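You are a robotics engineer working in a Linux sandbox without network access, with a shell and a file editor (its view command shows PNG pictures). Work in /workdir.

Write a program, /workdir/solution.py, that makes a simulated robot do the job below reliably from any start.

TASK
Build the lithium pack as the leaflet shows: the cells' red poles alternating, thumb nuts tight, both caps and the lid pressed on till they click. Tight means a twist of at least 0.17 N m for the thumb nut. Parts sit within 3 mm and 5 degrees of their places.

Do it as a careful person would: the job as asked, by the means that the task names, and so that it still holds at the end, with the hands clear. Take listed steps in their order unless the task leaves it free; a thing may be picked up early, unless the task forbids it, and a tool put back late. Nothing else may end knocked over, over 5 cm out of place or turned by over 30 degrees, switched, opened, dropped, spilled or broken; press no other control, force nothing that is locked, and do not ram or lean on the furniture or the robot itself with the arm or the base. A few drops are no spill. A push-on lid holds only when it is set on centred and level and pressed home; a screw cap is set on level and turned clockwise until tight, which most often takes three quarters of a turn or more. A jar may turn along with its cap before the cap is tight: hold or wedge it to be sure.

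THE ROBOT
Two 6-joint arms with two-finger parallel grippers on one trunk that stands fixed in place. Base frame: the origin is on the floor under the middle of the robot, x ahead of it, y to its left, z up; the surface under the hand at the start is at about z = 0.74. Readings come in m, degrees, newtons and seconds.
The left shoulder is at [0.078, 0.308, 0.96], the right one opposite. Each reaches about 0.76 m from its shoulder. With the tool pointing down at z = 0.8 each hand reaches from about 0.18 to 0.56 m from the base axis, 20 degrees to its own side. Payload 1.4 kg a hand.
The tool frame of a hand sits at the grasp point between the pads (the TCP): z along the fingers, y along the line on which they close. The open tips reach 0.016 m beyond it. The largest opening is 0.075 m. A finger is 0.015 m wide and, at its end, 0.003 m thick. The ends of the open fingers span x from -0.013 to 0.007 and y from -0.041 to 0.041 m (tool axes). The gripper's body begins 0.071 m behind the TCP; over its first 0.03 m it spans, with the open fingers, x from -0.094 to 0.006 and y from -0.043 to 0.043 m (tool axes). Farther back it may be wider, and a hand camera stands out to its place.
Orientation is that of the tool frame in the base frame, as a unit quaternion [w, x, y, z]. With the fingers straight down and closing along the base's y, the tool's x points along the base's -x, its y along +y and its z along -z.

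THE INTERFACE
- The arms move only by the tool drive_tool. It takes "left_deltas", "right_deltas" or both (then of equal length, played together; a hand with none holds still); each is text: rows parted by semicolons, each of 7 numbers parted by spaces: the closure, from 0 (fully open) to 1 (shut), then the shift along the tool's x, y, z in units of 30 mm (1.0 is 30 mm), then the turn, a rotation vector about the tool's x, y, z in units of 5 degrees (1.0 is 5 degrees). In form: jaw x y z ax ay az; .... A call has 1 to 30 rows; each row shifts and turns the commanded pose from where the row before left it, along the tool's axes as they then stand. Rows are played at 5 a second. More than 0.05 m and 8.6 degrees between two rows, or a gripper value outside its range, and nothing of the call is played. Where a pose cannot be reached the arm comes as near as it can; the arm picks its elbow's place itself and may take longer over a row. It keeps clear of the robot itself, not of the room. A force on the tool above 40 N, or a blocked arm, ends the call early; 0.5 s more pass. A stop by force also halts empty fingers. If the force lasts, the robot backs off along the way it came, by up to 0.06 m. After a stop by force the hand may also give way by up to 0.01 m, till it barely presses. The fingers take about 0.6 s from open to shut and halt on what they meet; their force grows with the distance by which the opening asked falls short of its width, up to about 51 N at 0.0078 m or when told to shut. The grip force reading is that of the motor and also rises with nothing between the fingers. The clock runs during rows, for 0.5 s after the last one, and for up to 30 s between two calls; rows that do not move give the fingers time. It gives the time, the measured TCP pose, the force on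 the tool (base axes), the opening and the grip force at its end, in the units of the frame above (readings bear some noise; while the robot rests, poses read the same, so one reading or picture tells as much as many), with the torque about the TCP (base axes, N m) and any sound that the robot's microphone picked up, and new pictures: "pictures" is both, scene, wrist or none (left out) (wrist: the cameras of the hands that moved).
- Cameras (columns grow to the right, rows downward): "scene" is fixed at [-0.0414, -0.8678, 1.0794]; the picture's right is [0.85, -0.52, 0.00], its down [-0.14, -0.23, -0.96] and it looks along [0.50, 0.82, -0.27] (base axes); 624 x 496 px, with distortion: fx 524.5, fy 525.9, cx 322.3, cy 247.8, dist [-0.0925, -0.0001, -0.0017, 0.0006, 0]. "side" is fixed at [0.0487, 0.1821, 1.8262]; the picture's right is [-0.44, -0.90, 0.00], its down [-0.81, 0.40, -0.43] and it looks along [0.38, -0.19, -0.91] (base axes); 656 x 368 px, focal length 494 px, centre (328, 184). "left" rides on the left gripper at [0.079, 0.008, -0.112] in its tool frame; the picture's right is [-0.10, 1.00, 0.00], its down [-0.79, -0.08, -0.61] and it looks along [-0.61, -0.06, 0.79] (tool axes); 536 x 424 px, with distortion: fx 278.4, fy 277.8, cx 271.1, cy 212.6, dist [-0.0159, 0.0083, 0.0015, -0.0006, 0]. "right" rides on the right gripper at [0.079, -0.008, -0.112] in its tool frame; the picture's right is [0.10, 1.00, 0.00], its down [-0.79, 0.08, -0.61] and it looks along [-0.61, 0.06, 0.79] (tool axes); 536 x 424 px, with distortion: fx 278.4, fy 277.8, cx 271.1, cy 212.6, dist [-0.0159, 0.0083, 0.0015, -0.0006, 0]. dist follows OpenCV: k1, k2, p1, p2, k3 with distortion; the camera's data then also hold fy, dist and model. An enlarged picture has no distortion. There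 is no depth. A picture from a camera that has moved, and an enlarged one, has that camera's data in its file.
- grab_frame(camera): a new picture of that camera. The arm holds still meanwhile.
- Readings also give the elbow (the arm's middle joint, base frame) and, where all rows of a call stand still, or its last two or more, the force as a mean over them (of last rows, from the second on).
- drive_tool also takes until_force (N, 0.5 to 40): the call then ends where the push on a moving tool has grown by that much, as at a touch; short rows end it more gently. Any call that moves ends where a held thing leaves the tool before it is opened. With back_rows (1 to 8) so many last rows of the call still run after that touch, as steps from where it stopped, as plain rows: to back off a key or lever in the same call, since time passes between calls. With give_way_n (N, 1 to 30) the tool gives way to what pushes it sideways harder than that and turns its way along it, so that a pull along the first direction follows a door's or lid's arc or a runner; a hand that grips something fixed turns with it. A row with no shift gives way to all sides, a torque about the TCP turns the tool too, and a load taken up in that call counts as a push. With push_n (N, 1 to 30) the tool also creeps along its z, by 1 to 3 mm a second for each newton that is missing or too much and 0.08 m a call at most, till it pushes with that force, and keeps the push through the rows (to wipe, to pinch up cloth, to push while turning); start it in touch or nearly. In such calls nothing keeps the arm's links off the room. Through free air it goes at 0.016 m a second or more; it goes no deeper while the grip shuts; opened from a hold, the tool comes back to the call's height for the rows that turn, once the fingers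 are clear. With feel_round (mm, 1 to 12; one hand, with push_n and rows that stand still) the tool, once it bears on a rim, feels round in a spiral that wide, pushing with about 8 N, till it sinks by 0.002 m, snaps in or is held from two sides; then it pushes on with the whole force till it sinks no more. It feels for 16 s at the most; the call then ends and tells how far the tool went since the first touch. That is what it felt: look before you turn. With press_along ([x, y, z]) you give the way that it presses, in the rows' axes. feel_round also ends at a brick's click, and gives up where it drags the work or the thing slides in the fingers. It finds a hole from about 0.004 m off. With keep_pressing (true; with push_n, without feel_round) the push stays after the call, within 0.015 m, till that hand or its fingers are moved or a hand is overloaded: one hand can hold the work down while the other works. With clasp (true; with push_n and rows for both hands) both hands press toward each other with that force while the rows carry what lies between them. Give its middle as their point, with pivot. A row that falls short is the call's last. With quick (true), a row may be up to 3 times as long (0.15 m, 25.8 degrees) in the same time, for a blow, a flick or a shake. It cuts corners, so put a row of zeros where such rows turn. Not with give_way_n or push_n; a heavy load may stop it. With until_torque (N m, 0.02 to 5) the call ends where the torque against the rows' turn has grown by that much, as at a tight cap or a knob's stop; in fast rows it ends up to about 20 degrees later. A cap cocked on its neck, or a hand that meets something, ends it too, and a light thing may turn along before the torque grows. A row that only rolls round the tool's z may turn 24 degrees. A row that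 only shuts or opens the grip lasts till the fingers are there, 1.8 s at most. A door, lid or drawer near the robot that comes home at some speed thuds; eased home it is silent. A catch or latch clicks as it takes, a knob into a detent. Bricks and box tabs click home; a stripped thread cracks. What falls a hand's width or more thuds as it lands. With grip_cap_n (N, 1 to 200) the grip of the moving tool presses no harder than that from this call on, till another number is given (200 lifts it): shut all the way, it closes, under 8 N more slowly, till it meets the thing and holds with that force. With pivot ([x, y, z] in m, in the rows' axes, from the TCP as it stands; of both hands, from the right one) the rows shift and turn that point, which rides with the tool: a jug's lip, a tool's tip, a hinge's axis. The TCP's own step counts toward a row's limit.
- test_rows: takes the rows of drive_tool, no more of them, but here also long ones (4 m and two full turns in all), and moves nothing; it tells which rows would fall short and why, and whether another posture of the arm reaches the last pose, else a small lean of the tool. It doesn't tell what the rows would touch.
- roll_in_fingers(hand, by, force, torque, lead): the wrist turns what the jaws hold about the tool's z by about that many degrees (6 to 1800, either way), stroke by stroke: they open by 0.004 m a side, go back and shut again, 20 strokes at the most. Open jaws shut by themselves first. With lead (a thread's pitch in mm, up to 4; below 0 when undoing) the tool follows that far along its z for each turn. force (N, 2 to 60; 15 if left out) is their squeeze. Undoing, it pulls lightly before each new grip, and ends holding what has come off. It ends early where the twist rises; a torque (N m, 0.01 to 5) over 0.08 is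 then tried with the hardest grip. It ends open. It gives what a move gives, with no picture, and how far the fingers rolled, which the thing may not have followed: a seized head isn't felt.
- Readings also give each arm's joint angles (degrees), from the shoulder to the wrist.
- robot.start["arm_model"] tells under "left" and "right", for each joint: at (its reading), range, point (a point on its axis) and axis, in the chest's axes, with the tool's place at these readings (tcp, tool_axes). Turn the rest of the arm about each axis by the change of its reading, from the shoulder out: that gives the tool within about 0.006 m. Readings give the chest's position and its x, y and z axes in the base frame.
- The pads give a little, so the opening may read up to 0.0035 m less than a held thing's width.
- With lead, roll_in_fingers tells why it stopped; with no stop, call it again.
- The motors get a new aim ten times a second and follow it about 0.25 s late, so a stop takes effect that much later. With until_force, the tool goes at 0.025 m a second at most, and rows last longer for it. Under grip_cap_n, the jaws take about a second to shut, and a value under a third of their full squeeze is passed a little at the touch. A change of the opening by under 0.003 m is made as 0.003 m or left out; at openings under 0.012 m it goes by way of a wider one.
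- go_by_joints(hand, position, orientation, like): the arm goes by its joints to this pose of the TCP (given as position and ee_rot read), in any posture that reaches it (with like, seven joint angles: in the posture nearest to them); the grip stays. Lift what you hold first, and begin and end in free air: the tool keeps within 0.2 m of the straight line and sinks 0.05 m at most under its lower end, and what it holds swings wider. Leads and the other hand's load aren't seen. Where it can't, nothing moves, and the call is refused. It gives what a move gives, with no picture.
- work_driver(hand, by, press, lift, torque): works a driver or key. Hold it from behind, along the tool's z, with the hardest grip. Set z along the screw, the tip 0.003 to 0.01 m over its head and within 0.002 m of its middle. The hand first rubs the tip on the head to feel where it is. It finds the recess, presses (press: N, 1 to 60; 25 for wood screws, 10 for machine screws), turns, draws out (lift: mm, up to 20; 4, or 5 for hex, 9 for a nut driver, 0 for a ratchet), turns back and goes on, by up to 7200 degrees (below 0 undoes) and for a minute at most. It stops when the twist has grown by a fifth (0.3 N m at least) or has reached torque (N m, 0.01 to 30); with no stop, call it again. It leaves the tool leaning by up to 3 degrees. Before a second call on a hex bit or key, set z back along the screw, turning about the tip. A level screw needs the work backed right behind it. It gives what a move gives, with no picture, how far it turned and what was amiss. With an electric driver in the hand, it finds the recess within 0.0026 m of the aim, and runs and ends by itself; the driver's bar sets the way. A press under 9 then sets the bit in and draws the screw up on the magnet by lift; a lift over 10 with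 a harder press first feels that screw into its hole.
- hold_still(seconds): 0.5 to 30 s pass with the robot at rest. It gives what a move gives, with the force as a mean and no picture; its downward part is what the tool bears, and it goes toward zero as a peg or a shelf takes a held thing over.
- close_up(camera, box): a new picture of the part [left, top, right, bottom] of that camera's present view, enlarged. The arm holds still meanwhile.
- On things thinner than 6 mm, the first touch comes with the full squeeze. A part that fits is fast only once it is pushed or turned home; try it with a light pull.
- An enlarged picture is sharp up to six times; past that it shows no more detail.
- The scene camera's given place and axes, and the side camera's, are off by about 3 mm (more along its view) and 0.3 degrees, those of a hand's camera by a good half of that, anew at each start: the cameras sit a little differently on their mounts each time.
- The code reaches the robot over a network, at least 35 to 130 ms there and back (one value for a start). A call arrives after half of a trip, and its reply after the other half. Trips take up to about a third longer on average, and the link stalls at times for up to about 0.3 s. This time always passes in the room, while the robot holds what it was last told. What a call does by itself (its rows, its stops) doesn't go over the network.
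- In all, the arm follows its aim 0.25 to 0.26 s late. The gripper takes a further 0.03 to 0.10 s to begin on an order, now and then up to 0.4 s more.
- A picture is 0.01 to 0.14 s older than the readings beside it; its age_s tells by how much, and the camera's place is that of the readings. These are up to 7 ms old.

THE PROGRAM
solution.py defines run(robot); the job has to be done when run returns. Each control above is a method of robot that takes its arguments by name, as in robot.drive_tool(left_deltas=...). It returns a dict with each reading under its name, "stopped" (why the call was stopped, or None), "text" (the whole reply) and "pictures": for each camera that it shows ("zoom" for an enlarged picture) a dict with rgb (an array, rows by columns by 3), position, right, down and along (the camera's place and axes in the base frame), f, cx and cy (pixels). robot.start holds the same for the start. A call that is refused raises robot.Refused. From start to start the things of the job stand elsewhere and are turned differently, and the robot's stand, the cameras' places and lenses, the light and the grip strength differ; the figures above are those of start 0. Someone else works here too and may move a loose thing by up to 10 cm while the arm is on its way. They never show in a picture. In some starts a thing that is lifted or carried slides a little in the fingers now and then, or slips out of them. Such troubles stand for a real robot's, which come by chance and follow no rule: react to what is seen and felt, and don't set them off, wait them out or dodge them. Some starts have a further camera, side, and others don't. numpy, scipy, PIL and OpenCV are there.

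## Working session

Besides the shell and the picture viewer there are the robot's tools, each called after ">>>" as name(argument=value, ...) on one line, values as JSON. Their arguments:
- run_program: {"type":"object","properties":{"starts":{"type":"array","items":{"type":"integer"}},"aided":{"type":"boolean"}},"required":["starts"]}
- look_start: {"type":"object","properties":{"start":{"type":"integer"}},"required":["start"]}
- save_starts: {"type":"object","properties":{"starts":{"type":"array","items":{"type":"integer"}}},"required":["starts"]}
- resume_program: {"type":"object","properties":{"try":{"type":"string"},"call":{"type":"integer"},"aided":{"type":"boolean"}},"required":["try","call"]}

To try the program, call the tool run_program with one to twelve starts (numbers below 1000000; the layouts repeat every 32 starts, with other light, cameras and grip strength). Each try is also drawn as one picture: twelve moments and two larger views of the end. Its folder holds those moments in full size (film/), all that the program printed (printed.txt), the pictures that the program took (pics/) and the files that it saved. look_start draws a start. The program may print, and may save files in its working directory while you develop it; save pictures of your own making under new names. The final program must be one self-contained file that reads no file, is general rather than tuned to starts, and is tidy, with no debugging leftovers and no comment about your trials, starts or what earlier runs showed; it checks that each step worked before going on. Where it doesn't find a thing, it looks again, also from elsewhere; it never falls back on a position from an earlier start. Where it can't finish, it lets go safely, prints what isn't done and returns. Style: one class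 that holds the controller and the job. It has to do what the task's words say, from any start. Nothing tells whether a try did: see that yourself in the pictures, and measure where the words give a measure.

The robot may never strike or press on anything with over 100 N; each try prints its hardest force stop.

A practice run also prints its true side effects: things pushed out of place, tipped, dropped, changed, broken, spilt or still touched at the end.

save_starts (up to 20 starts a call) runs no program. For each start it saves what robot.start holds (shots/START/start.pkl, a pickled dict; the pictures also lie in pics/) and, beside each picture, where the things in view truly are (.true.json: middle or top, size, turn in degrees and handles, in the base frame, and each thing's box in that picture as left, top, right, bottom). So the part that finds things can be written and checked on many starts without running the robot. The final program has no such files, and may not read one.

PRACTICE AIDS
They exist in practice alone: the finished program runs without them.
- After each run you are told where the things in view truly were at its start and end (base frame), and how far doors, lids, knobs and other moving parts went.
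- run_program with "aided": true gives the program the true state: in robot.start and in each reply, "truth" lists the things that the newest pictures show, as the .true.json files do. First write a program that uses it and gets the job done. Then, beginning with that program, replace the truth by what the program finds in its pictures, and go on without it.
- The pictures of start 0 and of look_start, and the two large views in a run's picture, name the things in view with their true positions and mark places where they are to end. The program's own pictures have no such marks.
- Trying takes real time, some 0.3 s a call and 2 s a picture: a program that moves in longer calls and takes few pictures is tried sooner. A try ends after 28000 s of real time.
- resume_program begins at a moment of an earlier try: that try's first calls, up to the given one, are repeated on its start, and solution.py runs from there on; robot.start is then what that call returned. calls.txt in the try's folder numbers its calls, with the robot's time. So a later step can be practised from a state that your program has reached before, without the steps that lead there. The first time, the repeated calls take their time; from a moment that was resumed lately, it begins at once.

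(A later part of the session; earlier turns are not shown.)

```bash
cd /workdir && cat src/60_class.py
```

```text
# ---------------------------------------------------------------- the controller and the job

ON_TABLE = scatter(0, 0, 0.25, 0.1, 0.1, 0)
OFFSETS, PLAY, SAG, STAND, MOUNT = (slice(k, k + 6) for k in range(0, 30, 6))
ARM_ERRORS = np.r_[np.array([0.3, 0.5, 0.35, 4, 1.3, 3.2, 0.06, 0.08, 0.05, 0.08, 0.08, 0.1, 0, 0.02, 0.05, 0.08, 0.17, 0]) * DEG,
                   np.sqrt(np.diag(scatter(20, 6, 4, 0.17, 0.55, 0.28))), np.sqrt(np.diag(scatter(1.3, 1.3, 2.2, 0.2, 0.2, 0.2)))]
USUAL_SAG, USUAL_STAND = np.array([[0, 0.08, 0.07, 0.7, 1.06, 0], [0, 0, 0, 0, -0.88, 0]]) * DEG
BACKLASH = np.array([0.12, 0, 0, 0, 0.05, 0.02]) * DEG
# Viewpoints of the left hand (x, y, z, yaw, outward tilt); the right hand's are mirrored.
VIEWPOINTS = [(0.25, 0.10, 1.00, -10, -8), (0.33, 0.11, 1.00, -20, 14), (0.34, 0.27, 0.98, -100, 0), (0.38, 0.38, 1.00, 10, 16),
              (0.33, 0.27, 0.98, 80, 0), (0.25, 0.42, 1.00, 25, -8)]
PARKED = (0.20, 0.50, 1.00, 50, 0)
WIDEST, LIFT, RELAY = 0.075, 0.012, 5
by_cost = attrgetter("cost")


class PackBuilder:
    def __init__(self, robot):
        self.robot = robot
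        self.shapes = {kind: assemble(solids) for kind, solids in SOLIDS.items()}
        self.skins = {kind: skin(solids) for kind, solids in SOLIDS.items()}
        self.hands = [self.new_hand(name, number) for number, name in enumerate(("left", "right"))]
        kinds = [kind for kind, count in STOCK.items() for _ in range(count)]
        self.things = [Record(name=f"{kind} {k}", kind=kind, parent=None, pose=np.eye(4), known=False, misses=0,
                              columns=slice(60 + 6 * k, 66 + 6 * k)) for k, kind in enumerate(kinds)]
        self.case, self.rack = self.things[:2]
        self.body = Record(name="body", kind="body", parent=None, pose=np.eye(4))
        self.covariance = np.zeros((60 + 6 * len(kinds),) * 2)
        self.seats = [Record(name=f"{kind} at ({x}, {y})", kind=kind, pose=planar(x * MM, y * MM, z * MM, yaw * DEG), part=None, done=False)
                      for kind, x, y, z, yaw in LEAFLET]
        self.table, self.dice = None, np.random.default_rng(0)
        self.doubt_arms()

    def new_hand(self, name, number):
        start = self.robot.start
        points = np.array(start["arm_model"][name]["point"]) + start["chest position"]
        hand = Record(name=name, side=1 - 2 * number, base=np.r_[points[0, :2], points[1, 2]], parent=None, held=None,
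                      columns=slice(30 * number, 30 * number + 30), errors=np.zeros(30), lash=np.zeros(6), trim=np.zeros(6), weight=0.0,
                      aim=self.reading(start, name), opening=start[name + "_opening"], jaw=0.0, white=None)
        hand.mount = inv(hand.aim) @ self.picture_pose(start["pictures"][name])
        hand.joints = hand.wanted = joints_for(hand.base, hand.aim)
        return hand

    @staticmethod
    def reading(reply, name):
        return rigid(reply[name + "_position"], Rotation.from_quat(np.roll(reply[name + "_ee_rot"], -1)).as_rotvec())

    @staticmethod
    def picture_pose(picture):
        axes = np.c_[picture["right"], picture["down"], picture["along"]]
        return rigid(picture["position"], Rotation.from_matrix(axes).as_rotvec())

    def of_kind(self, kind):
        return [thing for thing in self.things if thing.kind == kind]

    # ------------------------------------------------------------ the filter

    def doubt_arms(self):
        """Starts the arms' errors afresh: large in each joint, but small at the tool in a usual pose."""
        self.covariance[:] = 0
        for hand in self.hands:
            hand.errors[:] = 0
            hand.errors[SAG], hand.errors[STAND] = USUAL_SAG, USUAL_STAND
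            self.covariance[hand.columns, hand.columns] = np.diag(ARM_ERRORS**2)
            now, hand.joints = hand.joints, joints_for(hand.base, rigid(hand.base + [0.32, 0, -0.1]) @ DOWN)
            self.refresh(hand)
            rows = (adjoint(inv(hand.pose)) @ hand.jacobian)[:3]
            shared = self.covariance @ rows.T
            self.covariance -= shared @ solve(rows @ shared + np.eye(3) * (2 * MM)**2, shared.T)
            self.joints_now(hand, now)

    def loads(self, hand, joints):
        """The torques on the joints from the arm itself, and from what the hand bears."""
        frames = chain(hand.base, joints)
        middle = apply(hand.held.pose, np.array([[0, 0, 0.05]])) if hand.held else np.zeros((1, 3))
        return own_torques(frames), torques(frames, apply(frames[..., 6, :, :], middle)[..., 0, :], hand.weight)

    def bend(self, hand, joints):
        """By how much the true joint angles exceed their readings."""
        return hand.errors[OFFSETS] + hand.errors[PLAY] + hand.lash + hand.errors[SAG] * sum(self.loads(hand, joints))

    @staticmethod
    def stand(hand):
        return rigid(hand.base) @ motion(hand.errors[STAND]) @ rigid(-hand.base)

    def refresh(self, hand):
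        """Works out the true tool and camera poses, and how they depend on the arm's errors."""
        frames = self.stand(hand) @ chain(hand.base, hand.joints + self.bend(hand, hand.joints))
        hand.pose, hand.camera = frames[6], frames[6] @ hand.mount @ motion(hand.errors[MOUNT])
        axes = (frames[:6, :3, :3] @ AXES[..., None])[..., 0]
        screws = np.c_[np.cross(frames[:6, :3, 3], axes), axes].T
        hand.jacobian = np.zeros((6, len(self.covariance)))
        hand.jacobian[:, hand.columns][:, :24] = np.c_[screws, screws, screws * sum(self.loads(hand, hand.joints)),
                                                       adjoint(rigid(hand.base))]

    def joints_now(self, hand, joints):
        """Takes in new joint readings; the play in the joints is the less known the more they moved."""
        moved = abs(joints - hand.joints)
        kept = np.exp(-moved.sum() / 0.6 - moved / (1.0 * DEG))
        columns = np.arange(len(self.covariance))[hand.columns][PLAY]
        hand.errors[PLAY] *= kept
        self.covariance[columns] *= kept[:, None]
        self.covariance[:, columns] *= kept
        self.covariance[columns, columns] += (1 - kept**2) * ARM_ERRORS[PLAY]**2
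        hand.lash = np.clip(hand.lash + hand.joints - joints, -BACKLASH, BACKLASH)
        hand.joints = joints
        self.refresh(hand)

    def world(self, thing):
        return self.world(thing.parent) @ thing.pose if thing.parent else thing.pose

    def jacobian(self, thing):
        """How a thing's place in the world depends on the filter's state."""
        if hasattr(thing, "jacobian"):
            return thing.jacobian
        rows = self.jacobian(thing.parent).copy() if thing.parent else np.zeros((6, len(self.covariance)))
        if thing.columns:
            rows[:, thing.columns] = adjoint(self.world(thing))
        return rows

    def attach(self, thing, parent, pose, spread):
        """Gives a thing a new parent (the table, a hand, the rack or the case) and pose on it."""
        thing.parent, thing.pose, thing.known, thing.misses = parent, pose, True, 0
        self.covariance[thing.columns] = self.covariance[:, thing.columns] = 0
        self.loosen(thing, spread)

    def hand_over(self, thing, parent, ideal, kept, spread, frame=np.eye(4)):
        """Passes a thing to a new parent.  Seen at a frame on it, only the kept parts of its offset from an ideal pose remain."""
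        place = self.world(thing) @ frame
        offset = twist(inv((self.world(parent) if parent else np.eye(4)) @ ideal @ frame) @ place) * kept
        change = np.eye(len(self.covariance))
        change[thing.columns] = (adjoint(frame) @ np.diag(kept) @ adjoint(inv(place))
                                 @ (self.jacobian(thing) - (self.jacobian(parent) if parent else 0)))
        self.covariance = change @ self.covariance @ change.T
        thing.parent, thing.pose = parent, ideal @ frame @ motion(offset) @ inv(frame)
        self.loosen(thing, adjoint(frame) @ spread @ adjoint(frame).T)

    def loosen(self, thing, spread):
        free = np.r_[np.ones(5), thing.kind not in ROUND]
        self.covariance[thing.columns, thing.columns] += spread * np.outer(free, free)

    def foresee(self, hand, thing):
        """A thing's pose in the camera, with its dependence on the state."""
        rows = self.jacobian(thing) - hand.jacobian
        rows[:, hand.columns][:, MOUNT] -= adjoint(hand.camera)
        return inv(hand.camera) @ self.world(thing), adjoint(inv(self.world(thing))) @ rows

    def correct(self, rows, fit):
        """Updates the whole state by one thing's fit."""
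        shared = self.covariance @ rows.T
        gain = shared @ inv(np.eye(6) + fit.information @ rows @ shared)
        change = gain @ fit.pull
        self.covariance -= gain @ fit.information @ shared.T
        self.covariance = (self.covariance + self.covariance.T) / 2
        for thing in self.things:
            thing.pose = thing.pose @ motion(change[thing.columns])
        for hand in self.hands:
            hand.errors += change[hand.columns]
            self.refresh(hand)

    # ------------------------------------------------------------ seeing

    def take_picture(self, hand, box=None):
        if box is None:
            picture = self.robot.grab_frame(camera=hand.name)["pictures"][hand.name]
        else:
            picture = self.robot.close_up(camera=hand.name, box=[int(v) for v in box])["pictures"]["zoom"]
        return self.develop(hand, picture)

    def develop(self, hand, picture):
        rgb, lens = picture["rgb"], np.array([picture["f"], picture.get("fy", picture["f"]), picture["cx"] - 0.5, picture["cy"] - 0.5])
        if "dist" in picture:
            matrix = np.array([[lens[0], 0, lens[2]], [0, lens[1], lens[3]], [0, 0, 1]])
            rgb = cv2.undistort(rgb, matrix, np.array(picture["dist"], float))
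        return Record(hand=hand, lens=lens, rgb=rgb.astype(np.float32), raw=rgb, opening=hand.opening, seen=[],
                      whole=(np.zeros(2, int), np.array(rgb.shape[1::-1])),
                      joints=joints_for(hand.base, self.picture_pose(picture) @ inv(hand.mount)))

    def prepare(self, view):
        """Sorts a picture's colours and masks out the gripper."""
        hand = view.hand
        self.joints_now(hand, view.joints)
        view.shades = shades(view.raw, hand.white)
        view.gripper = assemble(gripper_solids(view.opening))
        items = [(view.gripper, inv(hand.camera) @ hand.pose)] + self.items(view, [hand.held] if hand.held else [])
        view.blocked = self.widen(render(view.lens, view.whole, items).owner == 0, 3 + view.lens[0] / 280)

    @staticmethod
    def widen(mask, pixels):
        return cv2.dilate(mask.astype(np.uint8), np.ones((2 * int(pixels) + 1,) * 2, np.uint8)) > 0

    def items(self, view, things):
        return [(self.shapes[thing.kind], inv(view.hand.camera) @ self.world(thing)) for thing in things]

    def others(self, thing=None):
        """The known things but for this one and what rides on it."""
        return [t for t in self.things if t.known and t is not thing and (thing is None or t.parent is not thing)]

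    def riders(self, thing):
        return [t for t in self.things if t.parent is thing]

    def surface(self, thing, company):
        """The skin of a thing together with that of others, in its axes."""
        parts = [self.skins[thing.kind]]
        for other in company:
            points, pose = self.skins[other.kind], inv(self.world(thing)) @ self.world(other)
            parts.append(np.c_[apply(pose, points[:, :3]), points[:, 3:6] @ pose[:3, :3].T, points[:, 6:]])
        return np.vstack(parts)

    def marks(self, view, thing, pose, reach):
        """The outline of a thing at a pose, as far as nothing hides it."""
        if thing.kind == "fingers":
            shape, around, blocked = view.gripper, [], np.zeros_like(view.blocked)
            blocked[int(view.lens[3]) + 25:] = True
        else:
            shape, blocked = self.shapes[thing.kind], view.blocked
            around = [(self.shapes[t.kind], pose @ t.pose) for t in self.riders(thing)] + self.items(view, self.others(thing) + [self.body])
        pixels = project(view.lens, apply(pose, shape.corners))
        low, high = np.clip([pixels.min(0) - 7 - reach, pixels.max(0) + 8 + reach], 1, view.whole[1] - 1).astype(int)
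        if (high - low).min() < 12:
            return None
        scene = render(view.lens, (low, high), [(shape, pose)] + around, 2 if view.lens[0] < 500 else 1)
        marks = outline(view, shape, pose, scene, blocked, reach)
        marks.pose = pose
        return marks if marks.sharp.sum() >= 6 else None

    def align(self, view, thing, guess, spread, step, reach):
        """Fits a thing's edges to the picture, starting a small motion away from its guessed pose."""
        marks, size = None, np.diag([1, 1, 1] + [0.7 * norm(np.ptp(self.shapes.get(thing.kind, view.gripper).corners, axis=0))] * 3)
        for reach in [r for r in (16, 10, 6) if r < 1.3 * reach] + [4, 3]:
            pose = guess @ motion(step)
            if marks is None or norm(size @ twist(inv(marks.pose) @ pose)) * view.lens[0] > 2.5 * pose[2, 3] or reach == 4 < marks.reach / 2:
                marks = self.marks(view, thing, pose, reach)
                if marks is None:
                    return None
                marks.reach = reach
            target, found = find_edges(view, marks, pose, reach)
            for _ in range(3):
                pose = guess @ motion(step)
                seen = apply(pose, marks.points)
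                error = target - (project(view.lens, seen) * marks.normals).sum(1)
                slope = marks.normals * view.lens[:2] / seen[:, 2:]
                slope = np.c_[slope, -(slope * seen[:, :2]).sum(1) / seen[:, 2]] @ pose[:3, :3]
                slope = np.c_[slope, np.cross(marks.points, slope)]
                weight = found / (1 + (error * 5 / reach)**2) / (reach / 6)**2 * min(1, 16 / max(found.sum(), 1))
                information = slope.T @ (slope * weight[:, None])
                pull = information @ step + slope.T @ (weight * error)
                step = spread @ solve(np.eye(6) + information @ spread, pull)
        blur = inv(np.eye(6) + information @ scatter(0.1, 0.1, 0.15, 0.15, 0.15, 0.1))
        close = found & (abs(error) < 0.9 + 0.2 * MM * view.lens[0] / seen[:, 2])
        return Record(pose=guess @ motion(step), information=blur @ information, pull=blur @ pull,
                      count=marks.sharp.sum(), quality=close[marks.sharp].mean())

    def hidden(self, view, thing, in_front):
        """The pixels that the gripper and the other things take up (all of them, or just those before the thing)."""
        others = self.others(thing) + [self.body]
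        first = [thing] + self.riders(thing) if in_front else []
        scene = render(view.lens, view.whole, self.items(view, first + others), 0.5)
        taken = self.widen(scene.owner >= len(first), 1).repeat(2, 0).repeat(2, 1)
        return view.blocked | taken[:view.whole[1][1], :view.whole[1][0]]

    def track(self, view, thing):
        """Looks for a known thing where it should be, then round about.  True if seen, None if out of view."""
        guess, rows = self.foresee(view.hand, thing)
        spread, points = rows @ self.covariance @ rows.T, self.surface(thing, self.riders(thing))
        _, covered, whole = agreement(view, points, guess, view.blocked)
        if covered < 0.15 * whole or covered < 60 or guess[2, 3] > 0.7:
            return None
        slack = (scatter(5, 5, 5, 5, 5, 5) if thing.parent in self.hands else
                 scatter(2, 2, 3, 2, 2, 3) if thing.parent else scatter(7, 7, 0, 0, 0, 7))
        slack[5, 5] *= thing.kind not in ROUND
        rim = norm(points[:, :2], axis=1).max()
        for added in (0 * slack, slack):
            wide, step = 3 * spread + 0.015 * slack + added, np.zeros(6)
            reach = 2 * np.sqrt(np.diag(wide) @ np.repeat([1, rim**2], 3) / 2) * view.lens[0] / guess[2, 3]
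            if reach > 12:
                hidden = self.hidden(view, thing, True)
                step = best_step(lambda steps: agreement(view, points, guess @ motion(steps), hidden)[0], wide)
            fit = self.align(view, thing, guess, wide, step, min(reach, 9))
            if fit is None or fit.count < 10:
                return None
            if fit.quality > (0.55 if added.any() else 0.45):
                surprise = solve(np.eye(6) + fit.information @ spread, fit.pull)
                if surprise @ spread @ surprise > 30:
                    self.loosen(thing, slack)
                self.correct(rows, fit)
                thing.misses = 0
                view.seen.append(thing)
                return True
        _, covered, whole = agreement(view, points, guess, self.hidden(view, thing, True))
        return False if covered > 0.5 * whole and guess[2, 3] < 0.5 else None

    def register(self, view):
        """Where the camera's place is in doubt, finds it roughly by all that stands on the table."""
        sights = [(agreement(view, self.skins[t.kind], self.foresee(view.hand, t)[0], view.blocked)[1], t)
                  for t in self.others() if t.parent not in self.hands]
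        sights = [t for covered, t in sorted(sights, key=lambda sight: -sight[0]) if covered > 50]
        if len(sights) > 1:
            guess, rows = self.foresee(view.hand, sights[0])
            spread, points = rows @ self.covariance @ rows.T, self.surface(sights[0], sights[1:])
            if np.trace(spread[:3, :3]) > (5 * MM)**2:
                step = best_step(lambda steps: agreement(view, points, guess @ motion(steps), view.blocked)[0], 2 * spread, 700)
                information = inv(scatter(4, 4, 4, 1.5, 1.5, 1.5))
                self.correct(rows, Record(information=information, pull=information @ step))

    def track_fingers(self, view):
        """The open fingers show how the camera sits on the hand."""
        fingers = Record(name="fingers", kind="fingers", parent=view.hand, pose=np.eye(4), columns=None)
        guess, rows = self.foresee(view.hand, fingers)
        fit = self.align(view, fingers, guess, 3 * rows @ self.covariance @ rows.T, np.zeros(6), 9)
        if fit and fit.quality > 0.5:
            blur = inv(np.eye(6) + fit.information @ scatter(0.8, 0.8, 0.8, 1, 1, 1))
            self.correct(rows, Record(information=blur @ fit.information, pull=blur @ fit.pull))

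    def discover(self, view, thing, farthest):
        """Searches the picture's unexplained part for a thing whose place is not known."""
        paint, sign, radius = SIGNS[thing.kind]
        sign, pitch = np.array(sign) * MM, max(4, radius / 5) * MM
        spots = np.stack(np.meshgrid(np.arange(0.13, farthest, pitch), np.arange(-0.72, 0.72, pitch), TABLE + sign[2]), -1)[:, :, 0]
        hidden, points = self.hidden(view, thing, False), self.surface(thing, self.riders(thing))
        seen = apply(inv(view.hand.camera), spots)
        shade, inside = pick(np.where(hidden, -1, view.shades), project(view.lens, seen))
        near = np.any([norm(spots[..., :2] - hand.base[:2], axis=2) < 0.71 for hand in self.hands], 0) & (norm(seen, axis=2) < 0.62)
        likeness = LIKENESS[shade, PAINTS.index(paint)] * (inside & (shade >= 0) & near)
        patch = np.subtract(*(cv2.GaussianBlur(likeness, (0, 0), radius * MM / pitch * k) for k in (0.5, 1.6)))
        peaks = np.argwhere((patch > 0.15) & (patch == cv2.dilate(patch, np.ones((7, 7)))))
        roam, last = scatter(radius / 2, radius / 2, 0, 0, 0, 0 if thing.kind in ROUND else 120), thing.pose
        for row, column in sorted(peaks, key=lambda peak: -patch[tuple(peak)])[:6]:
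            origin = inv(view.hand.camera) @ rigid(spots[row, column])
            step = best_step(lambda steps: agreement(view, points, origin @ motion(steps) @ rigid(-sign), hidden)[0], roam, 900)
            guess = origin @ motion(step) @ rigid(-sign)
            if thing in (self.case, self.rack) and np.cos(heading(view.hand.camera @ guess) - heading(last)) < 0:
                guess = guess @ planar(0, 0, 0, np.pi)
            merit, covered, whole = agreement(view, points, guess, hidden)
            if covered < 0.6 * whole or merit < 0.15 * covered:
                continue
            self.attach(thing, None, view.hand.camera @ guess, scatter(15, 15, 0, 0, 0, 15) + ON_TABLE)
            if thing is self.case:
                self.face_case([view])
            guess, rows = self.foresee(view.hand, thing)
            fit = self.align(view, thing, guess, rows @ self.covariance @ rows.T, np.zeros(6), 9)
            thing.known = bool(fit and fit.count >= 20 and fit.quality > 0.6 and self.stands_free(view, thing, fit))
            if thing.known:
                self.correct(rows, fit)
                for rider in self.riders(thing):
                    rider.known = True
                view.seen.append(thing)
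                return True
        thing.pose = last
        return False

    def stands_free(self, view, thing, fit):
        """A small part has bare table round it, which its drawing on the leaflet has not."""
        if thing.kind not in SMALL:
            return True
        ring = apply(fit.pose @ planar(0, 0, 0, np.arange(40) * 9 * DEG), np.array([[0.016, 0, 0], [0.022, 0, 0]]))
        shade, inside = pick(np.where(self.hidden(view, None, False), -1, view.shades), project(view.lens, ring))
        shade = shade[inside & (shade >= 0)]
        grounds = [0] if self.world(thing)[0, 3] > 0.53 else [0, PAINTS.index("white")]
        return fit.quality > 0.75 and len(shade) > 15 and LIKENESS[shade][:, grounds].max(1).mean() > 0.65

    def study(self, view, things=None, farthest=0.82):
        """Follows the known things in a picture and searches it for the missing ones."""
        self.prepare(view)
        self.register(view)
        for thing in things or self.things[::-1]:
            if thing.known and self.track(view, thing) is False and not any(rider in view.seen for rider in self.riders(thing)):
                thing.misses += 1
                thing.known = thing.misses < 2 or thing.parent is not None
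        for kind in STOCK:
            for thing in self.of_kind(kind):
                if not thing.known and not thing.parent and not self.discover(view, thing, farthest):
                    break
        return view

    def look(self, hand, things=None):
        return self.study(self.take_picture(hand), things)

    def face_case(self, views):
        """Turns the case's model so that its marks lie where the pictures show them; True if they tell."""
        marks = self.skins["case"][self.skins["case"][:, 7] == PAINTS.index("red")]
        votes = np.zeros(2)
        for view in views:
            self.prepare(view)
            both = inv(view.hand.camera) @ self.case.pose @ planar(0, 0, 0, np.array([0, np.pi]))
            votes += agreement(view, marks, both, self.hidden(view, self.case, True))[0]
        if votes[1] > votes[0] + 15:
            self.case.pose = self.case.pose @ planar(0, 0, 0, np.pi)
            self.covariance[self.case.columns] *= np.tile([-1, -1, 1], 2)[:, None]
            self.covariance[:, self.case.columns] *= np.tile([-1, -1, 1], 2)
        return abs(votes[0] - votes[1]) > 60

    def map_table(self, views):
        """The usable table top: from its near edge, where it gets bright, as far as things stand on it."""
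        ahead = np.arange(0.12, 0.4, 0.002)
        spots = np.stack(np.meshgrid(ahead, np.linspace(-0.35, 0.35, 71), TABLE), -1)[:, :, 0]
        sums = np.zeros((2, len(ahead)))
        for view in views:
            self.prepare(view)
            light = (view.raw[..., 1] / view.hand.white[1]) * ~self.hidden(view, None, False)
            light, inside = pick(light, project(view.lens, apply(inv(view.hand.camera), spots)))
            sums += (np.minimum(light, 0.8) * inside).sum(0), (inside & (light > 0)).sum(0)
        light = np.where(sums[1] > 3, sums[0] / (sums[1] + 1e-9), 0.4)
        edge, sideways = ahead[6 + (light[6:] - light[:-6]).argmax()], [self.world(thing)[1, 3] for thing in self.others()]
        self.table = np.array([[max(edge + 0.01, 0.175), min(sideways)], [edge + 0.38, max(sideways)]])

    def survey(self):
        """Pictures the table from both hands, learns the arms' errors and finds all parts."""
        views = []
        for hand in self.hands:
            self.park(hand)
        for hand in self.hands:
            for viewpoint in VIEWPOINTS:
                self.travel(hand, self.viewpoint(hand, *viewpoint))
                views.append(self.take_picture(hand))
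            self.park(hand)
        self.make_out(views)
        return views

    def make_out(self, views):
        now = [hand.joints for hand in self.hands]
        for hand in self.hands:
            pixels = np.vstack([view.raw[:170:4, ::4].reshape(-1, 3) for view in views if view.hand is hand]).astype(float)
            pixels = pixels[pixels[:, 0] > pixels[:, 2]]
            hand.white = np.median(pixels[pixels.sum(1) > np.percentile(pixels.sum(1), 55)], 0)
        for x, spacer in zip((-0.055, 0, 0.055), self.of_kind("spacer")):
            spacer.parent, spacer.pose = self.rack, rigid((x, 0, 0.008))
        for _ in range(2):
            self.doubt_arms()
            for thing in self.things:
                thing.known &= thing.kind not in SMALL
                self.loosen(thing, scatter(0.5, 1, 0.3, 0.3, 0.7, 0.5) if thing.parent else scatter(8, 8, 0, 0, 0, 4) + ON_TABLE)
            for view in views:
                self.prepare(view)
                self.track_fingers(view)
                self.study(view, farthest=0.56)
        for view in views:
            self.study(view)
        if self.case.known:
            self.face_case(views)
        self.map_table(views)
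        for hand, joints in zip(self.hands, now):
            self.joints_now(hand, joints)
```

```bash
cd /workdir && cat src/30_shapes.py src/20_colour.py src/40_picture.py
```

```text
# ---------------------------------------------------------------- shapes (mm; origin under the middle)

def prism(low, high, paint):
    """A convex solid between two polygons: corners, face planes, and edges with their two faces."""
    corners, n = np.vstack([low, high]) * MM, len(low)
    i, j = np.arange(n), np.roll(np.arange(n), -1)
    normals = np.vstack([np.cross(corners[j + n] - corners[i], corners[i + n] - corners[j]),
                         np.cross(corners[i], corners[j]).sum(0), np.cross(corners[i + n], corners[j + n]).sum(0)])
    middles = np.vstack([(corners[i] + corners[j] + corners[i + n] + corners[j + n]) / 4, corners[0], corners[n]])
    normals *= (np.sign(((middles - corners.mean(0)) * normals).sum(1)) / norm(normals, axis=1))[:, None]
    edges = np.vstack([np.c_[i, j, i, 0 * i + n], np.c_[i + n, j + n, i, 0 * i + n + 1], np.c_[j, j + n, j, i]])
    facets = np.vstack([np.c_[i, j, j + n, i], np.c_[i, j + n, i + n, i], np.c_[0 * i, i, j, 0 * i + n],
                        np.c_[0 * i + n, i + n, j + n, 0 * i + n + 1]])
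    return Record(corners=corners, normals=normals, offsets=(middles * normals).sum(1), edges=edges,
                  facets=facets, paint=PAINTS.index(paint))


def rectangle(x0, x1, y0, y1, z):
    return np.array([(x0, y0, z), (x1, y0, z), (x1, y1, z), (x0, y1, z)])


def block(dx, dy, z0, z1, paint, x=0, y=0, taper=0):
    return prism(*(rectangle(x - dx / 2 + t, x + dx / 2 - t, y - dy / 2 + t, y + dy / 2 - t, z)
                   for z, t in ((z0, 0), (z1, taper))), paint)


def drum(width, z0, z1, paint, x=0, y=0, taper=0, sides=24):
    angle = np.arange(sides) * 2 * np.pi / sides
    return prism(*(np.c_[x + r * np.cos(angle), y + r * np.sin(angle), 0 * angle + z]
                   for z, r in ((z0, width / 2), (z1, width / 2 - taper))), paint)


def assemble(solids):
    """Joins solids into one shape, so that all its corners and edges are handled at once."""
    first = np.cumsum([0] + [len(s.corners) for s in solids])
    faces = np.cumsum([0] + [len(s.normals) for s in solids])
    return Record(solids=solids, first=first[:-1], corners=np.vstack([s.corners for s in solids]),
                  normals=np.vstack([s.normals for s in solids]), offsets=np.concatenate([s.offsets for s in solids]),
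                  edges=np.vstack([s.edges + [c, c, f, f] for s, c, f in zip(solids, first, faces)]))


def skin(solids, count=90):
    """Points spread over the outer surface, as rows of place, normal, area and paint."""
    dice, rows = np.random.default_rng(0), []
    for paint in {s.paint for s in solids}:
        mine = [s for s in solids if s.paint == paint]
        facets = np.vstack([s.corners[s.facets[:, :3]] for s in mine])
        normals = np.vstack([s.normals[s.facets[:, 3]] for s in mine])
        areas = norm(np.cross(facets[:, 1] - facets[:, 0], facets[:, 2] - facets[:, 0]), axis=1) / 2
        tries = 20 * count
        pick = dice.choice(len(areas), tries, p=areas / areas.sum())
        points = (dice.dirichlet(np.ones(3), tries)[..., None] * facets[pick]).sum(1)
        off = points + 0.6 * MM * normals[pick]
        outer = np.flatnonzero(~np.any([(off @ s.normals.T < s.offsets).all(1) for s in solids], 0))
        area = areas.sum() * len(outer) / tries
        kept = outer[:int(np.clip(area / 1e-4, count / 3, 3 * count)) if len(solids) > 3 else 2 * count]
        rows.append(np.c_[points[kept], normals[pick[kept]], np.full((len(kept), 2), [area / len(kept), paint])])
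    return np.vstack(rows)


def case_solids():
    solids = [block(188, 90, 3, 4, "dark")]
    for side in (-1, 1):
        for dx, dy, x, y in ((195.2, 4, 0, side * 46.6), (4, 89.2, side * 95.6, 0)):
            solids += [block(dx, dy, 1.2, 67, "dark", x, y), block(dx, dy, 67, 68, "dark", x, y, taper=1)]
        solids += [block(203, 3.9, 54, 57.5, "dark", 0, side * 50.55), block(3.9, 97.2, 54, 57.5, "dark", side * 99.55)]
        for x in BAYS:
            solids += [block(37, 4.1, 3, 66.7, "dark", x, side * 42.55), block(37, 4.1, 66.7, 68, "dark", x, side * 42.55, 1.3)]
    for k, x in enumerate(BAYS):
        solids += [block(30, 0.5, 17.7, 45.7, ("red", "dark")[k % 2], x, -48.85), block(16.6, 0.1, 29.7, 33.7, "white", x, -49.15)]
        solids += [block(4, 0.1, 23.4, 40, "white", x, -49.16)] * (k % 2 == 0)
    return solids


def cell_solids():
    solids = [block(36, 80, 1.5, 100, "blue"), block(32, 75.6, 100, 100.5, "white")]
    for side, paint in ((-1, "red"), (1, "dark")):
        solids += [block(29.6, 26.7, 100.5, 102.5, paint, 0, side * 24.5), drum(17, 102.5, 105, "white", 0, side * 25),
                   drum(6, 105, 115, "white", 0, side * 25, sides=12)]
    return solids


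def cap_solids(paint):
    return [drum(22, 0.8, 18.5, paint), drum(22, 18.5, 21, paint, taper=1), drum(20, 21, 22, paint, taper=2.5)]


def gripper_solids(opening):
    """The fingers and the part of the body that the hand camera sees."""
    half, solids = opening / MM / 2, []
    for side in (-1, 1):
        cuts = [rectangle(back, front, side * (half + inner), side * (half + outer), z) for back, front, inner, outer, z in
                ((-7, 5.2, 0.4, 3.25, 15.65), (-30.7, 5.7, 1.15, 7.5, -11), (-73.7, 6, 4.9, 26.6, -58))]
        solids += [prism(cuts[0], cuts[1], "dark"), prism(cuts[1], cuts[2], "dark")]
    return solids + [block(106, max(2 * half + 52, 96), -125, -57, "dark", -45)]


BAYS = (-75, -25, 25, 75)
SOLIDS = {
    "case": case_solids(),
    "cell": cell_solids(),
    "rack": [block(168, 100, 0.5, 8, "brown")] + [block(6, 96, 8, 20, "brown", x + dx) for x in (-55, 0, 55) for dx in (-10, 10)],
    "lid": [block(79.4, 14.4, 87.3, 111, "green")] + [block(189.5, 0.3, 3.1, 19.1, "green", 0, y) for y in (-52.8, 52.8)],
    "spacer": [block(12, 88, 0, 62, "yellow")],
    "bar": [block(72.4, 20.3, 0.5, 2, "brown"), block(17, 20.5, 2, 12.5, "orange"), block(17, 20.5, 12.5, 14, "orange", taper=1.5)]
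    + [drum(7, 2, 2.05, "table", x, sides=16) for x in (-25, 25)],
    "nut": [drum(15, 1, 13, "yellow"), drum(21.5, 13, 24, "yellow")],
    "red cap": cap_solids("red"),
    "black cap": cap_solids("dark"),
    "body": [block(330, 900, 785, 836, "dark")],
}
# How a kind is first spotted: its telling paint, the place of that patch and the patch's radius.
SIGNS = {"case": ("dark", (0, 0, 40), 50), "cell": ("red", (0, -24.5, 102.5), 14), "rack": ("yellow", (0, 0, 50), 50),
         "lid": ("green", (0, 0, 100), 22), "spacer": ("yellow", (0, 0, 35), 30), "bar": ("orange", (0, 0, 10), 10),
         "nut": ("yellow", (0, 0, 16), 11), "red cap": ("red", (0, 0, 12), 11), "black cap": ("dark", (0, 0, 12), 11)}
# What stands in the way of a hand: boxes of length, width, foot, top, x and y.
BOXES = {
    "case": [(203, 12, 0, 68, 0, y) for y in (-46.5, 46.5)] + [(8, 105, 0, 68, x, 0) for x in (-97.5, 97.5)],
    "cell": [(36, 80, 0, 104, 0, 0)] + [(6, 6, 104, 115, 0, y) for y in (-25, 25)],
    "rack": [(168, 100, 0, 20, 0, 0)],
    "lid": [(205, 107, 0, 87, 0, 0), (80, 14, 87, 111, 0, 0)],
    "spacer": [(12, 88, 0, 62, 0, 0)],
    "bar": [(72, 20, 0, 2, 0, 0), (17, 20, 2, 14, 0, 0)],
    "nut": [(20, 20, 0, 24, 0, 0)],
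    "red cap": [(20, 20, 0, 22, 0, 0)],
    "black cap": [(20, 20, 0, 22, 0, 0)],
    "pack": [(203, 105, 0, 68, 0, 0), (186, 80, 68, 135, 0, 0)],
    "body": [(334, 910, 530, 840, 0, 0), (120, 120, 700, 1700, 0, 0)] + [(120, 120, 800, 1400, 60, y) for y in (-300, 300)],
}
ROUND = ("nut", "red cap", "black cap")
SMALL = ROUND + ("bar",)


def hand_balls(opening):
    """The hand as balls in the tool frame, like the camera's SIGHT: rows of centre and radius."""
    half, balls = opening / MM / 2, []
    for z, back, thick in ((14, -7, 3.5), (8, -12, 4), (0, -19, 5), (-10, -28, 7), (-22, -39, 12), (-36, -52, 17), (-52, -68, 24)):
        for x in np.linspace(6 - thick / 2, back + thick / 2, 3 if z > -5 else 4):
            balls += [(x, side * (half + thick / 2), z, thick / 2) for side in (-1, 1)]
    wide = max(half + 12, 32)
    balls += [(x, y, -80, 16) for x in (-80, -55, -30, -8) for y in np.linspace(-wide, wide, 4)]
    balls += [(-44, 0, z, 36) for z in (-115, -150, -185)] + [(x, 0, -125, 8) for x in (10, 30, 50, 70)] + [(90, 0, -122, 22)]
    return np.array(balls) * MM


SIGHT = np.linspace((0.079, 0, -0.112, 0.004), (0.012, 0, -0.002, 0.004), 12)


def box_points(boxes):
    """A held thing as points along the edges of its boxes."""
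    points = []
    for dx, dy, z0, z1, x, y in boxes:
        steps = [np.linspace(a, b, int((b - a) / 25) + 2) for a, b in ((x - dx / 2, x + dx / 2), (y - dy / 2, y + dy / 2), (z0, z1))]
        points += [p for p in product(*steps) if sum(v in (s[0], s[-1]) for v, s in zip(p, steps)) >= 2]
    return np.array(points) * MM


def footprint(kind):
    """Half the length and width that a kind takes up on the table."""
    return np.max([(abs(x) + dx / 2, abs(y) + dy / 2) for dx, dy, _, _, x, y in BOXES[kind]], 0) * MM


def apart(kind, poses, other_kind, other_pose):
    """The gap between two footprints on the table."""
    between = inv(other_pose) @ poses
    axes, shift, mine, other = between[..., :2, :2], between[..., :2, 3], footprint(kind), footprint(other_kind)
    return np.maximum(abs(shift) - other - abs(axes) @ mine, abs(shift[..., None, :] @ axes)[..., 0, :] - mine - other @ abs(axes)).max(-1)


# ---------------------------------------------------------------- colours

# Paints as mixtures over (log red/green, log blue/green, log brightness), relative to the table: mean, spread.
COLOURS = {
    "table": [(0.00, 0.00, 0.00, 0.022, 0.03, 0.19), (0.04, -0.04, -0.32, 0.025, 0.035, 0.23)],
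    "blue": [(-0.06, 0.21, -0.08, 0.04, 0.045, 0.2), (-0.18, 0.37, -0.17, 0.06, 0.06, 0.26), (-0.37, 0.53, -0.19, 0.08, 0.07, 0.26)],
    "red": [(0.35, 0.11, 0.08, 0.12, 0.035, 0.16), (0.85, 0.12, -0.05, 0.2, 0.05, 0.18), (0.70, 0.00, -0.53, 0.16, 0.05, 0.2)],
    "dark": [(0.02, 0.01, -1.25, 0.03, 0.05, 0.26), (-0.02, 0.12, -0.86, 0.03, 0.045, 0.27), (-0.02, 0.13, -0.45, 0.03, 0.04, 0.2)],
    "yellow": [(0.17, -0.55, -0.29, 0.05, 0.08, 0.23), (0.15, -0.38, -0.35, 0.035, 0.07, 0.23), (0.03, -0.31, 0.05, 0.035, 0.08, 0.19)],
    "brown": [(0.36, -0.20, -0.28, 0.06, 0.035, 0.27), (0.47, -0.25, -0.54, 0.06, 0.04, 0.2), (0.20, -0.16, -0.25, 0.04, 0.045, 0.3)],
    "orange": [(0.62, -0.47, -0.19, 0.05, 0.06, 0.28), (0.53, -0.39, 0.04, 0.05, 0.07, 0.18)],
    "white": [(-0.04, 0.10, 0.25, 0.022, 0.03, 0.17), (0.00, 0.09, -0.12, 0.03, 0.03, 0.22)],
    "green": [(-0.18, 0.02, -0.61, 0.05, 0.06, 0.28), (-0.59, 0.02, -0.41, 0.14, 0.04, 0.2), (-0.44, -0.04, -0.81, 0.15, 0.04, 0.18)],
}
PAINTS = list(COLOURS)
LEVELS, DIMMEST, BRIGHTEST = 64, np.log(0.08), np.log(2.4)


def colour_table():
    """For each quantised colour, how well each paint explains it (0 to 1)."""
    level = DIMMEST + (np.arange(LEVELS, dtype=np.float32) + 0.5) / LEVELS * (BRIGHTEST - DIMMEST)
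    red, green, blue = (axis.ravel() for axis in np.meshgrid(level, level, level, indexing="ij"))
    features = np.c_[red - green, blue - green, np.maximum(np.maximum(red, green), blue)].astype(np.float32)
    odds = np.zeros((len(features), len(PAINTS)), np.float32)
    for k, paint in enumerate(PAINTS):
        for mean, spread in np.float32(COLOURS[paint]).reshape(-1, 2, 3):
            odds[:, k] += (1 + np.square((features - mean) / spread).sum(1) / 5) ** -4 / spread.prod()
    return (odds / (odds.max(1, keepdims=True) + 1)) ** 0.7


LIKENESS = colour_table()


def shades(rgb, table_colour):
    """Each pixel's row in LIKENESS."""
    level = np.log(np.arange(256)[:, None] / table_colour + np.exp(DIMMEST))
    level = np.clip((level - DIMMEST) / (BRIGHTEST - DIMMEST) * LEVELS, 0, LEVELS - 1).astype(np.int32)
    smooth = cv2.GaussianBlur(rgb, (0, 0), 0.7)
    return (level[smooth[..., 0], 0] * LEVELS + level[smooth[..., 1], 1]) * LEVELS + level[smooth[..., 2], 2]


# ---------------------------------------------------------------- pictures

def project(lens, points):
    return points[..., :2] / np.maximum(points[..., 2:], 1e-3) * lens[:2] + lens[2:]


def pick(image, pixels):
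    """An image's values at the nearest pixels, and which of them lie inside it."""
    column, row = np.moveaxis(np.rint(np.clip(pixels, -9, 9999)).astype(np.int32), -1, 0)
    height, width = image.shape[:2]
    inside = (column >= 0) & (column < width) & (row >= 0) & (row < height)
    return image[np.clip(row, 0, height - 1), np.clip(column, 0, width - 1)], inside


def render(lens, window, items, scale=1):
    """Casts rays at (shape, pose) items: owner, paint and inverse depth of each pixel of a window."""
    lens, (low, high) = lens * scale, np.ceil(np.multiply(window, scale)).astype(int)
    size = tuple(high - low)[::-1]
    scene = Record(low=low, scale=scale, owner=np.full(size, -1, np.int8), paint=np.zeros(size, np.int8), near=np.zeros(size, np.float32))
    columns, rows = (((np.arange(low[k], high[k]) - lens[2 + k]) / lens[k]).astype(np.float32) for k in (0, 1))
    for number, (shape, pose) in enumerate(items):
        pixels = np.clip(project(lens, apply(pose, shape.corners)) - low, -1, 9999)
        starts = np.maximum(np.minimum.reduceat(pixels, shape.first).astype(int), 0)
        ends = np.minimum(np.maximum.reduceat(pixels, shape.first).astype(int) + 1, high - low)
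        for k in np.flatnonzero((ends > starts).all(1)):
            solid, (x0, y0), (x1, y1) = shape.solids[k], starts[k], ends[k]
            normals = solid.normals @ pose[:3, :3].T
            offsets = solid.offsets + normals @ pose[:3, 3] + 1e-9
            slopes = (normals / offsets[:, None]).astype(np.float32)[..., None, None]
            near = slopes[:, 0] * columns[x0:x1] + (slopes[:, 1] * rows[y0:y1, None] + slopes[:, 2])
            enter, leave = near[offsets < 0].min(0, initial=1e3), near[offsets > 0].max(0, initial=0)
            box = np.s_[y0:y1, x0:x1]
            hit = (enter >= leave) & (enter > scene.near[box])
            scene.near[box][hit], scene.owner[box][hit], scene.paint[box][hit] = enter[hit], number, solid.paint
    return scene


def outline(view, shape, pose, scene, blocked, reach):
    """Points on a shape's visible edges, with their normals in the picture and the paints on both sides.

    The shape is the scene's first item.  A point is sharp where the paint changes across it."""
    facing = shape.normals @ inv(pose)[:3, 3] > shape.offsets
    left, right = facing[shape.edges[:, 2]], facing[shape.edges[:, 3]]
    crease = (shape.normals[shape.edges[:, 2]] * shape.normals[shape.edges[:, 3]]).sum(1) < 0.85
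    edges = shape.edges[(left != right) | (left & crease)]
    pixels = project(view.lens, apply(pose, shape.corners))
    along = pixels[edges[:, 1]] - pixels[edges[:, 0]]
    length = norm(along, axis=1) + 1e-9
    counts = np.clip(np.rint(length / 5), 1, 100).astype(int) * (length > 1)
    which = np.repeat(np.arange(len(edges)), counts)
    share = ((np.arange(len(which)) - np.repeat(np.cumsum(counts) - counts, counts) + 0.5) / counts[which])[:, None]
    points = shape.corners[edges[which, 0]] * (1 - share) + shape.corners[edges[which, 1]] * share
    normals = along[which, ::-1] * [-1, 1] / length[which, None]
    seen = apply(pose, points)
    pixels = project(view.lens, seen)[:, None]
    across = (pixels + SIDES[:, None] * max(1, reach / 8) * normals[:, None]) * scene.scale - scene.low
    beside = pixels * scene.scale - scene.low + [[-1.1], [1.1]] * normals[:, None]
    paints, inside = pick(scene.paint, across)
    sharp = np.ptp(pick(scene.paint, beside)[0], axis=1) > 0
    keep = (inside.all(1) & (pick(scene.owner, beside)[0] == 0).any(1) & (sharp | (np.ptp(paints[:, 2:6], axis=1) == 0))
            & (pick(scene.near, beside)[0].min(1) * (seen[:, 2] * (1 - 1.5 / scene.scale / view.lens[0]) - 0.4 * MM) < 1)
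            & ~pick(blocked, pixels + [[-reach - 1], [0], [reach + 1]] * normals[:, None])[0].any(1))
    return Record(points=points[keep], normals=normals[keep], paints=paints[keep], sharp=sharp[keep])


SIDES = np.array([-4.3, -3.3, -2.3, -1.3, 1.3, 2.3, 3.3, 4.3])
NEARNESS = np.array([0.15, 0.25, 0.3, 0.3])


def find_edges(view, marks, pose, reach):
    """Where the picture's edge lies along each normal (pixels), and whether one was found.

    The paints choose the edge, and the steepest change of colour near it gives its exact place."""
    pixels, normals = project(view.lens, apply(pose, marks.points))[:, None], marks.normals[:, None]
    step = max(1, reach / 8)
    half = int(np.ceil(reach / step))
    profile = pick(view.shades, pixels + np.arange(-half - 4, half + 5)[:, None] * step * normals)[0]
    profile = profile[:, np.arange(2 * half + 1)[:, None] + np.rint(SIDES).astype(int) + 4]
    likeness = LIKENESS[profile, marks.paints[:, None]]
    inner = np.maximum(marks.paints[:, 3], marks.paints[:, 4])[:, None, None]
    likeness = np.where(marks.paints[:, None] == 0, (likeness + 1 - LIKENESS[profile, inner]) / 2, likeness)
    merit = (likeness[..., :4] @ NEARNESS) * (likeness[..., 4:] @ NEARNESS[::-1]) * (1 - np.linspace(-0.5, 0.5, 2 * half + 1)**2)
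    chosen = marks.sharp & (merit.max(1) > 0.25)
    found, shift = chosen | (reach < 4), chosen * (merit.argmax(1) - half) * step
    fine = np.arange(-4, 4.1, 0.5)
    line = pixels + (shift[:, None] + fine * step)[..., None] * normals
    colours = sum(cv2.remap(view.rgb, (line + side * normals[..., ::-1] * [1, -1]).astype(np.float32), None,
                            cv2.INTER_LINEAR, borderMode=cv2.BORDER_REPLICATE) for side in (-1.5, -0.5, 0.5, 1.5)) / 4
    slope, fine = norm(colours[:, 2:] - colours[:, :-2], axis=2), fine[1:-1]
    row, peak = np.arange(len(slope)), (slope * np.exp(-fine**2 / 12))[:, 1:-1].argmax(1) + 1
    for _ in range(2):
        peak = np.clip(peak + np.sign(slope[row, peak + 1] - slope[row, peak - 1]).astype(int)
                       * (slope[row, peak] < np.maximum(slope[row, peak + 1], slope[row, peak - 1])), 1, len(fine) - 2)
    before, top, after = slope[row, peak - 1], slope[row, peak], slope[row, peak + 1]
    found &= (top >= before) & (top >= after) & (top > np.where(marks.sharp, 9, 4))
    shift = shift + step * (fine[peak] + 0.25 * (before - after) / np.minimum(before - 2 * top + after, -1e-6))
    return shift + (pixels * normals).sum((1, 2)), found


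def agreement(view, points, poses, blocked):
    """How many pixels a thing explains at each pose, less those it contradicts, and how many it covers."""
    seen = apply(poses, points[:, :3])
    eyes = -(poses[..., None, :3, 3] @ poses[..., :3, :3])[..., 0, :]
    facing = np.maximum(eyes @ points[:, 3:6].T - (points[:, :3] * points[:, 3:6]).sum(1), 0)
    shade, inside = pick(np.where(blocked, -1, view.shades), project(view.lens, seen))
    area = facing * points[:, 6] * view.lens[0]**2 / np.maximum(seen[..., 2], 0.03)**3
    covered = area * (inside & (shade >= 0))
    return (covered * (LIKENESS[shade, points[:, 7].astype(int)] - 0.4)).sum(-1), covered.sum(-1), area.sum(-1)


def best_step(merit, spread, count=500):
    """The small motion of most merit, by ever narrower random sampling within a covariance."""
    dice = np.random.default_rng(0)
    values, vectors = np.linalg.eigh(spread)
    basis, best = vectors * np.sqrt(np.maximum(values, 0)), np.zeros((1, 6))
    for width in (1, 0.35, 0.15, 0.07, 0.03):
        tries = np.vstack([best, best[dice.integers(len(best), size=count)] + width * dice.normal(size=(count, 6))])
        scores = merit(tries @ basis.T)
        best, count = tries[np.argsort(-scores + 0.004 * abs(scores) * np.square(tries).sum(1))[:12]], 160
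    return basis @ best[0]
```

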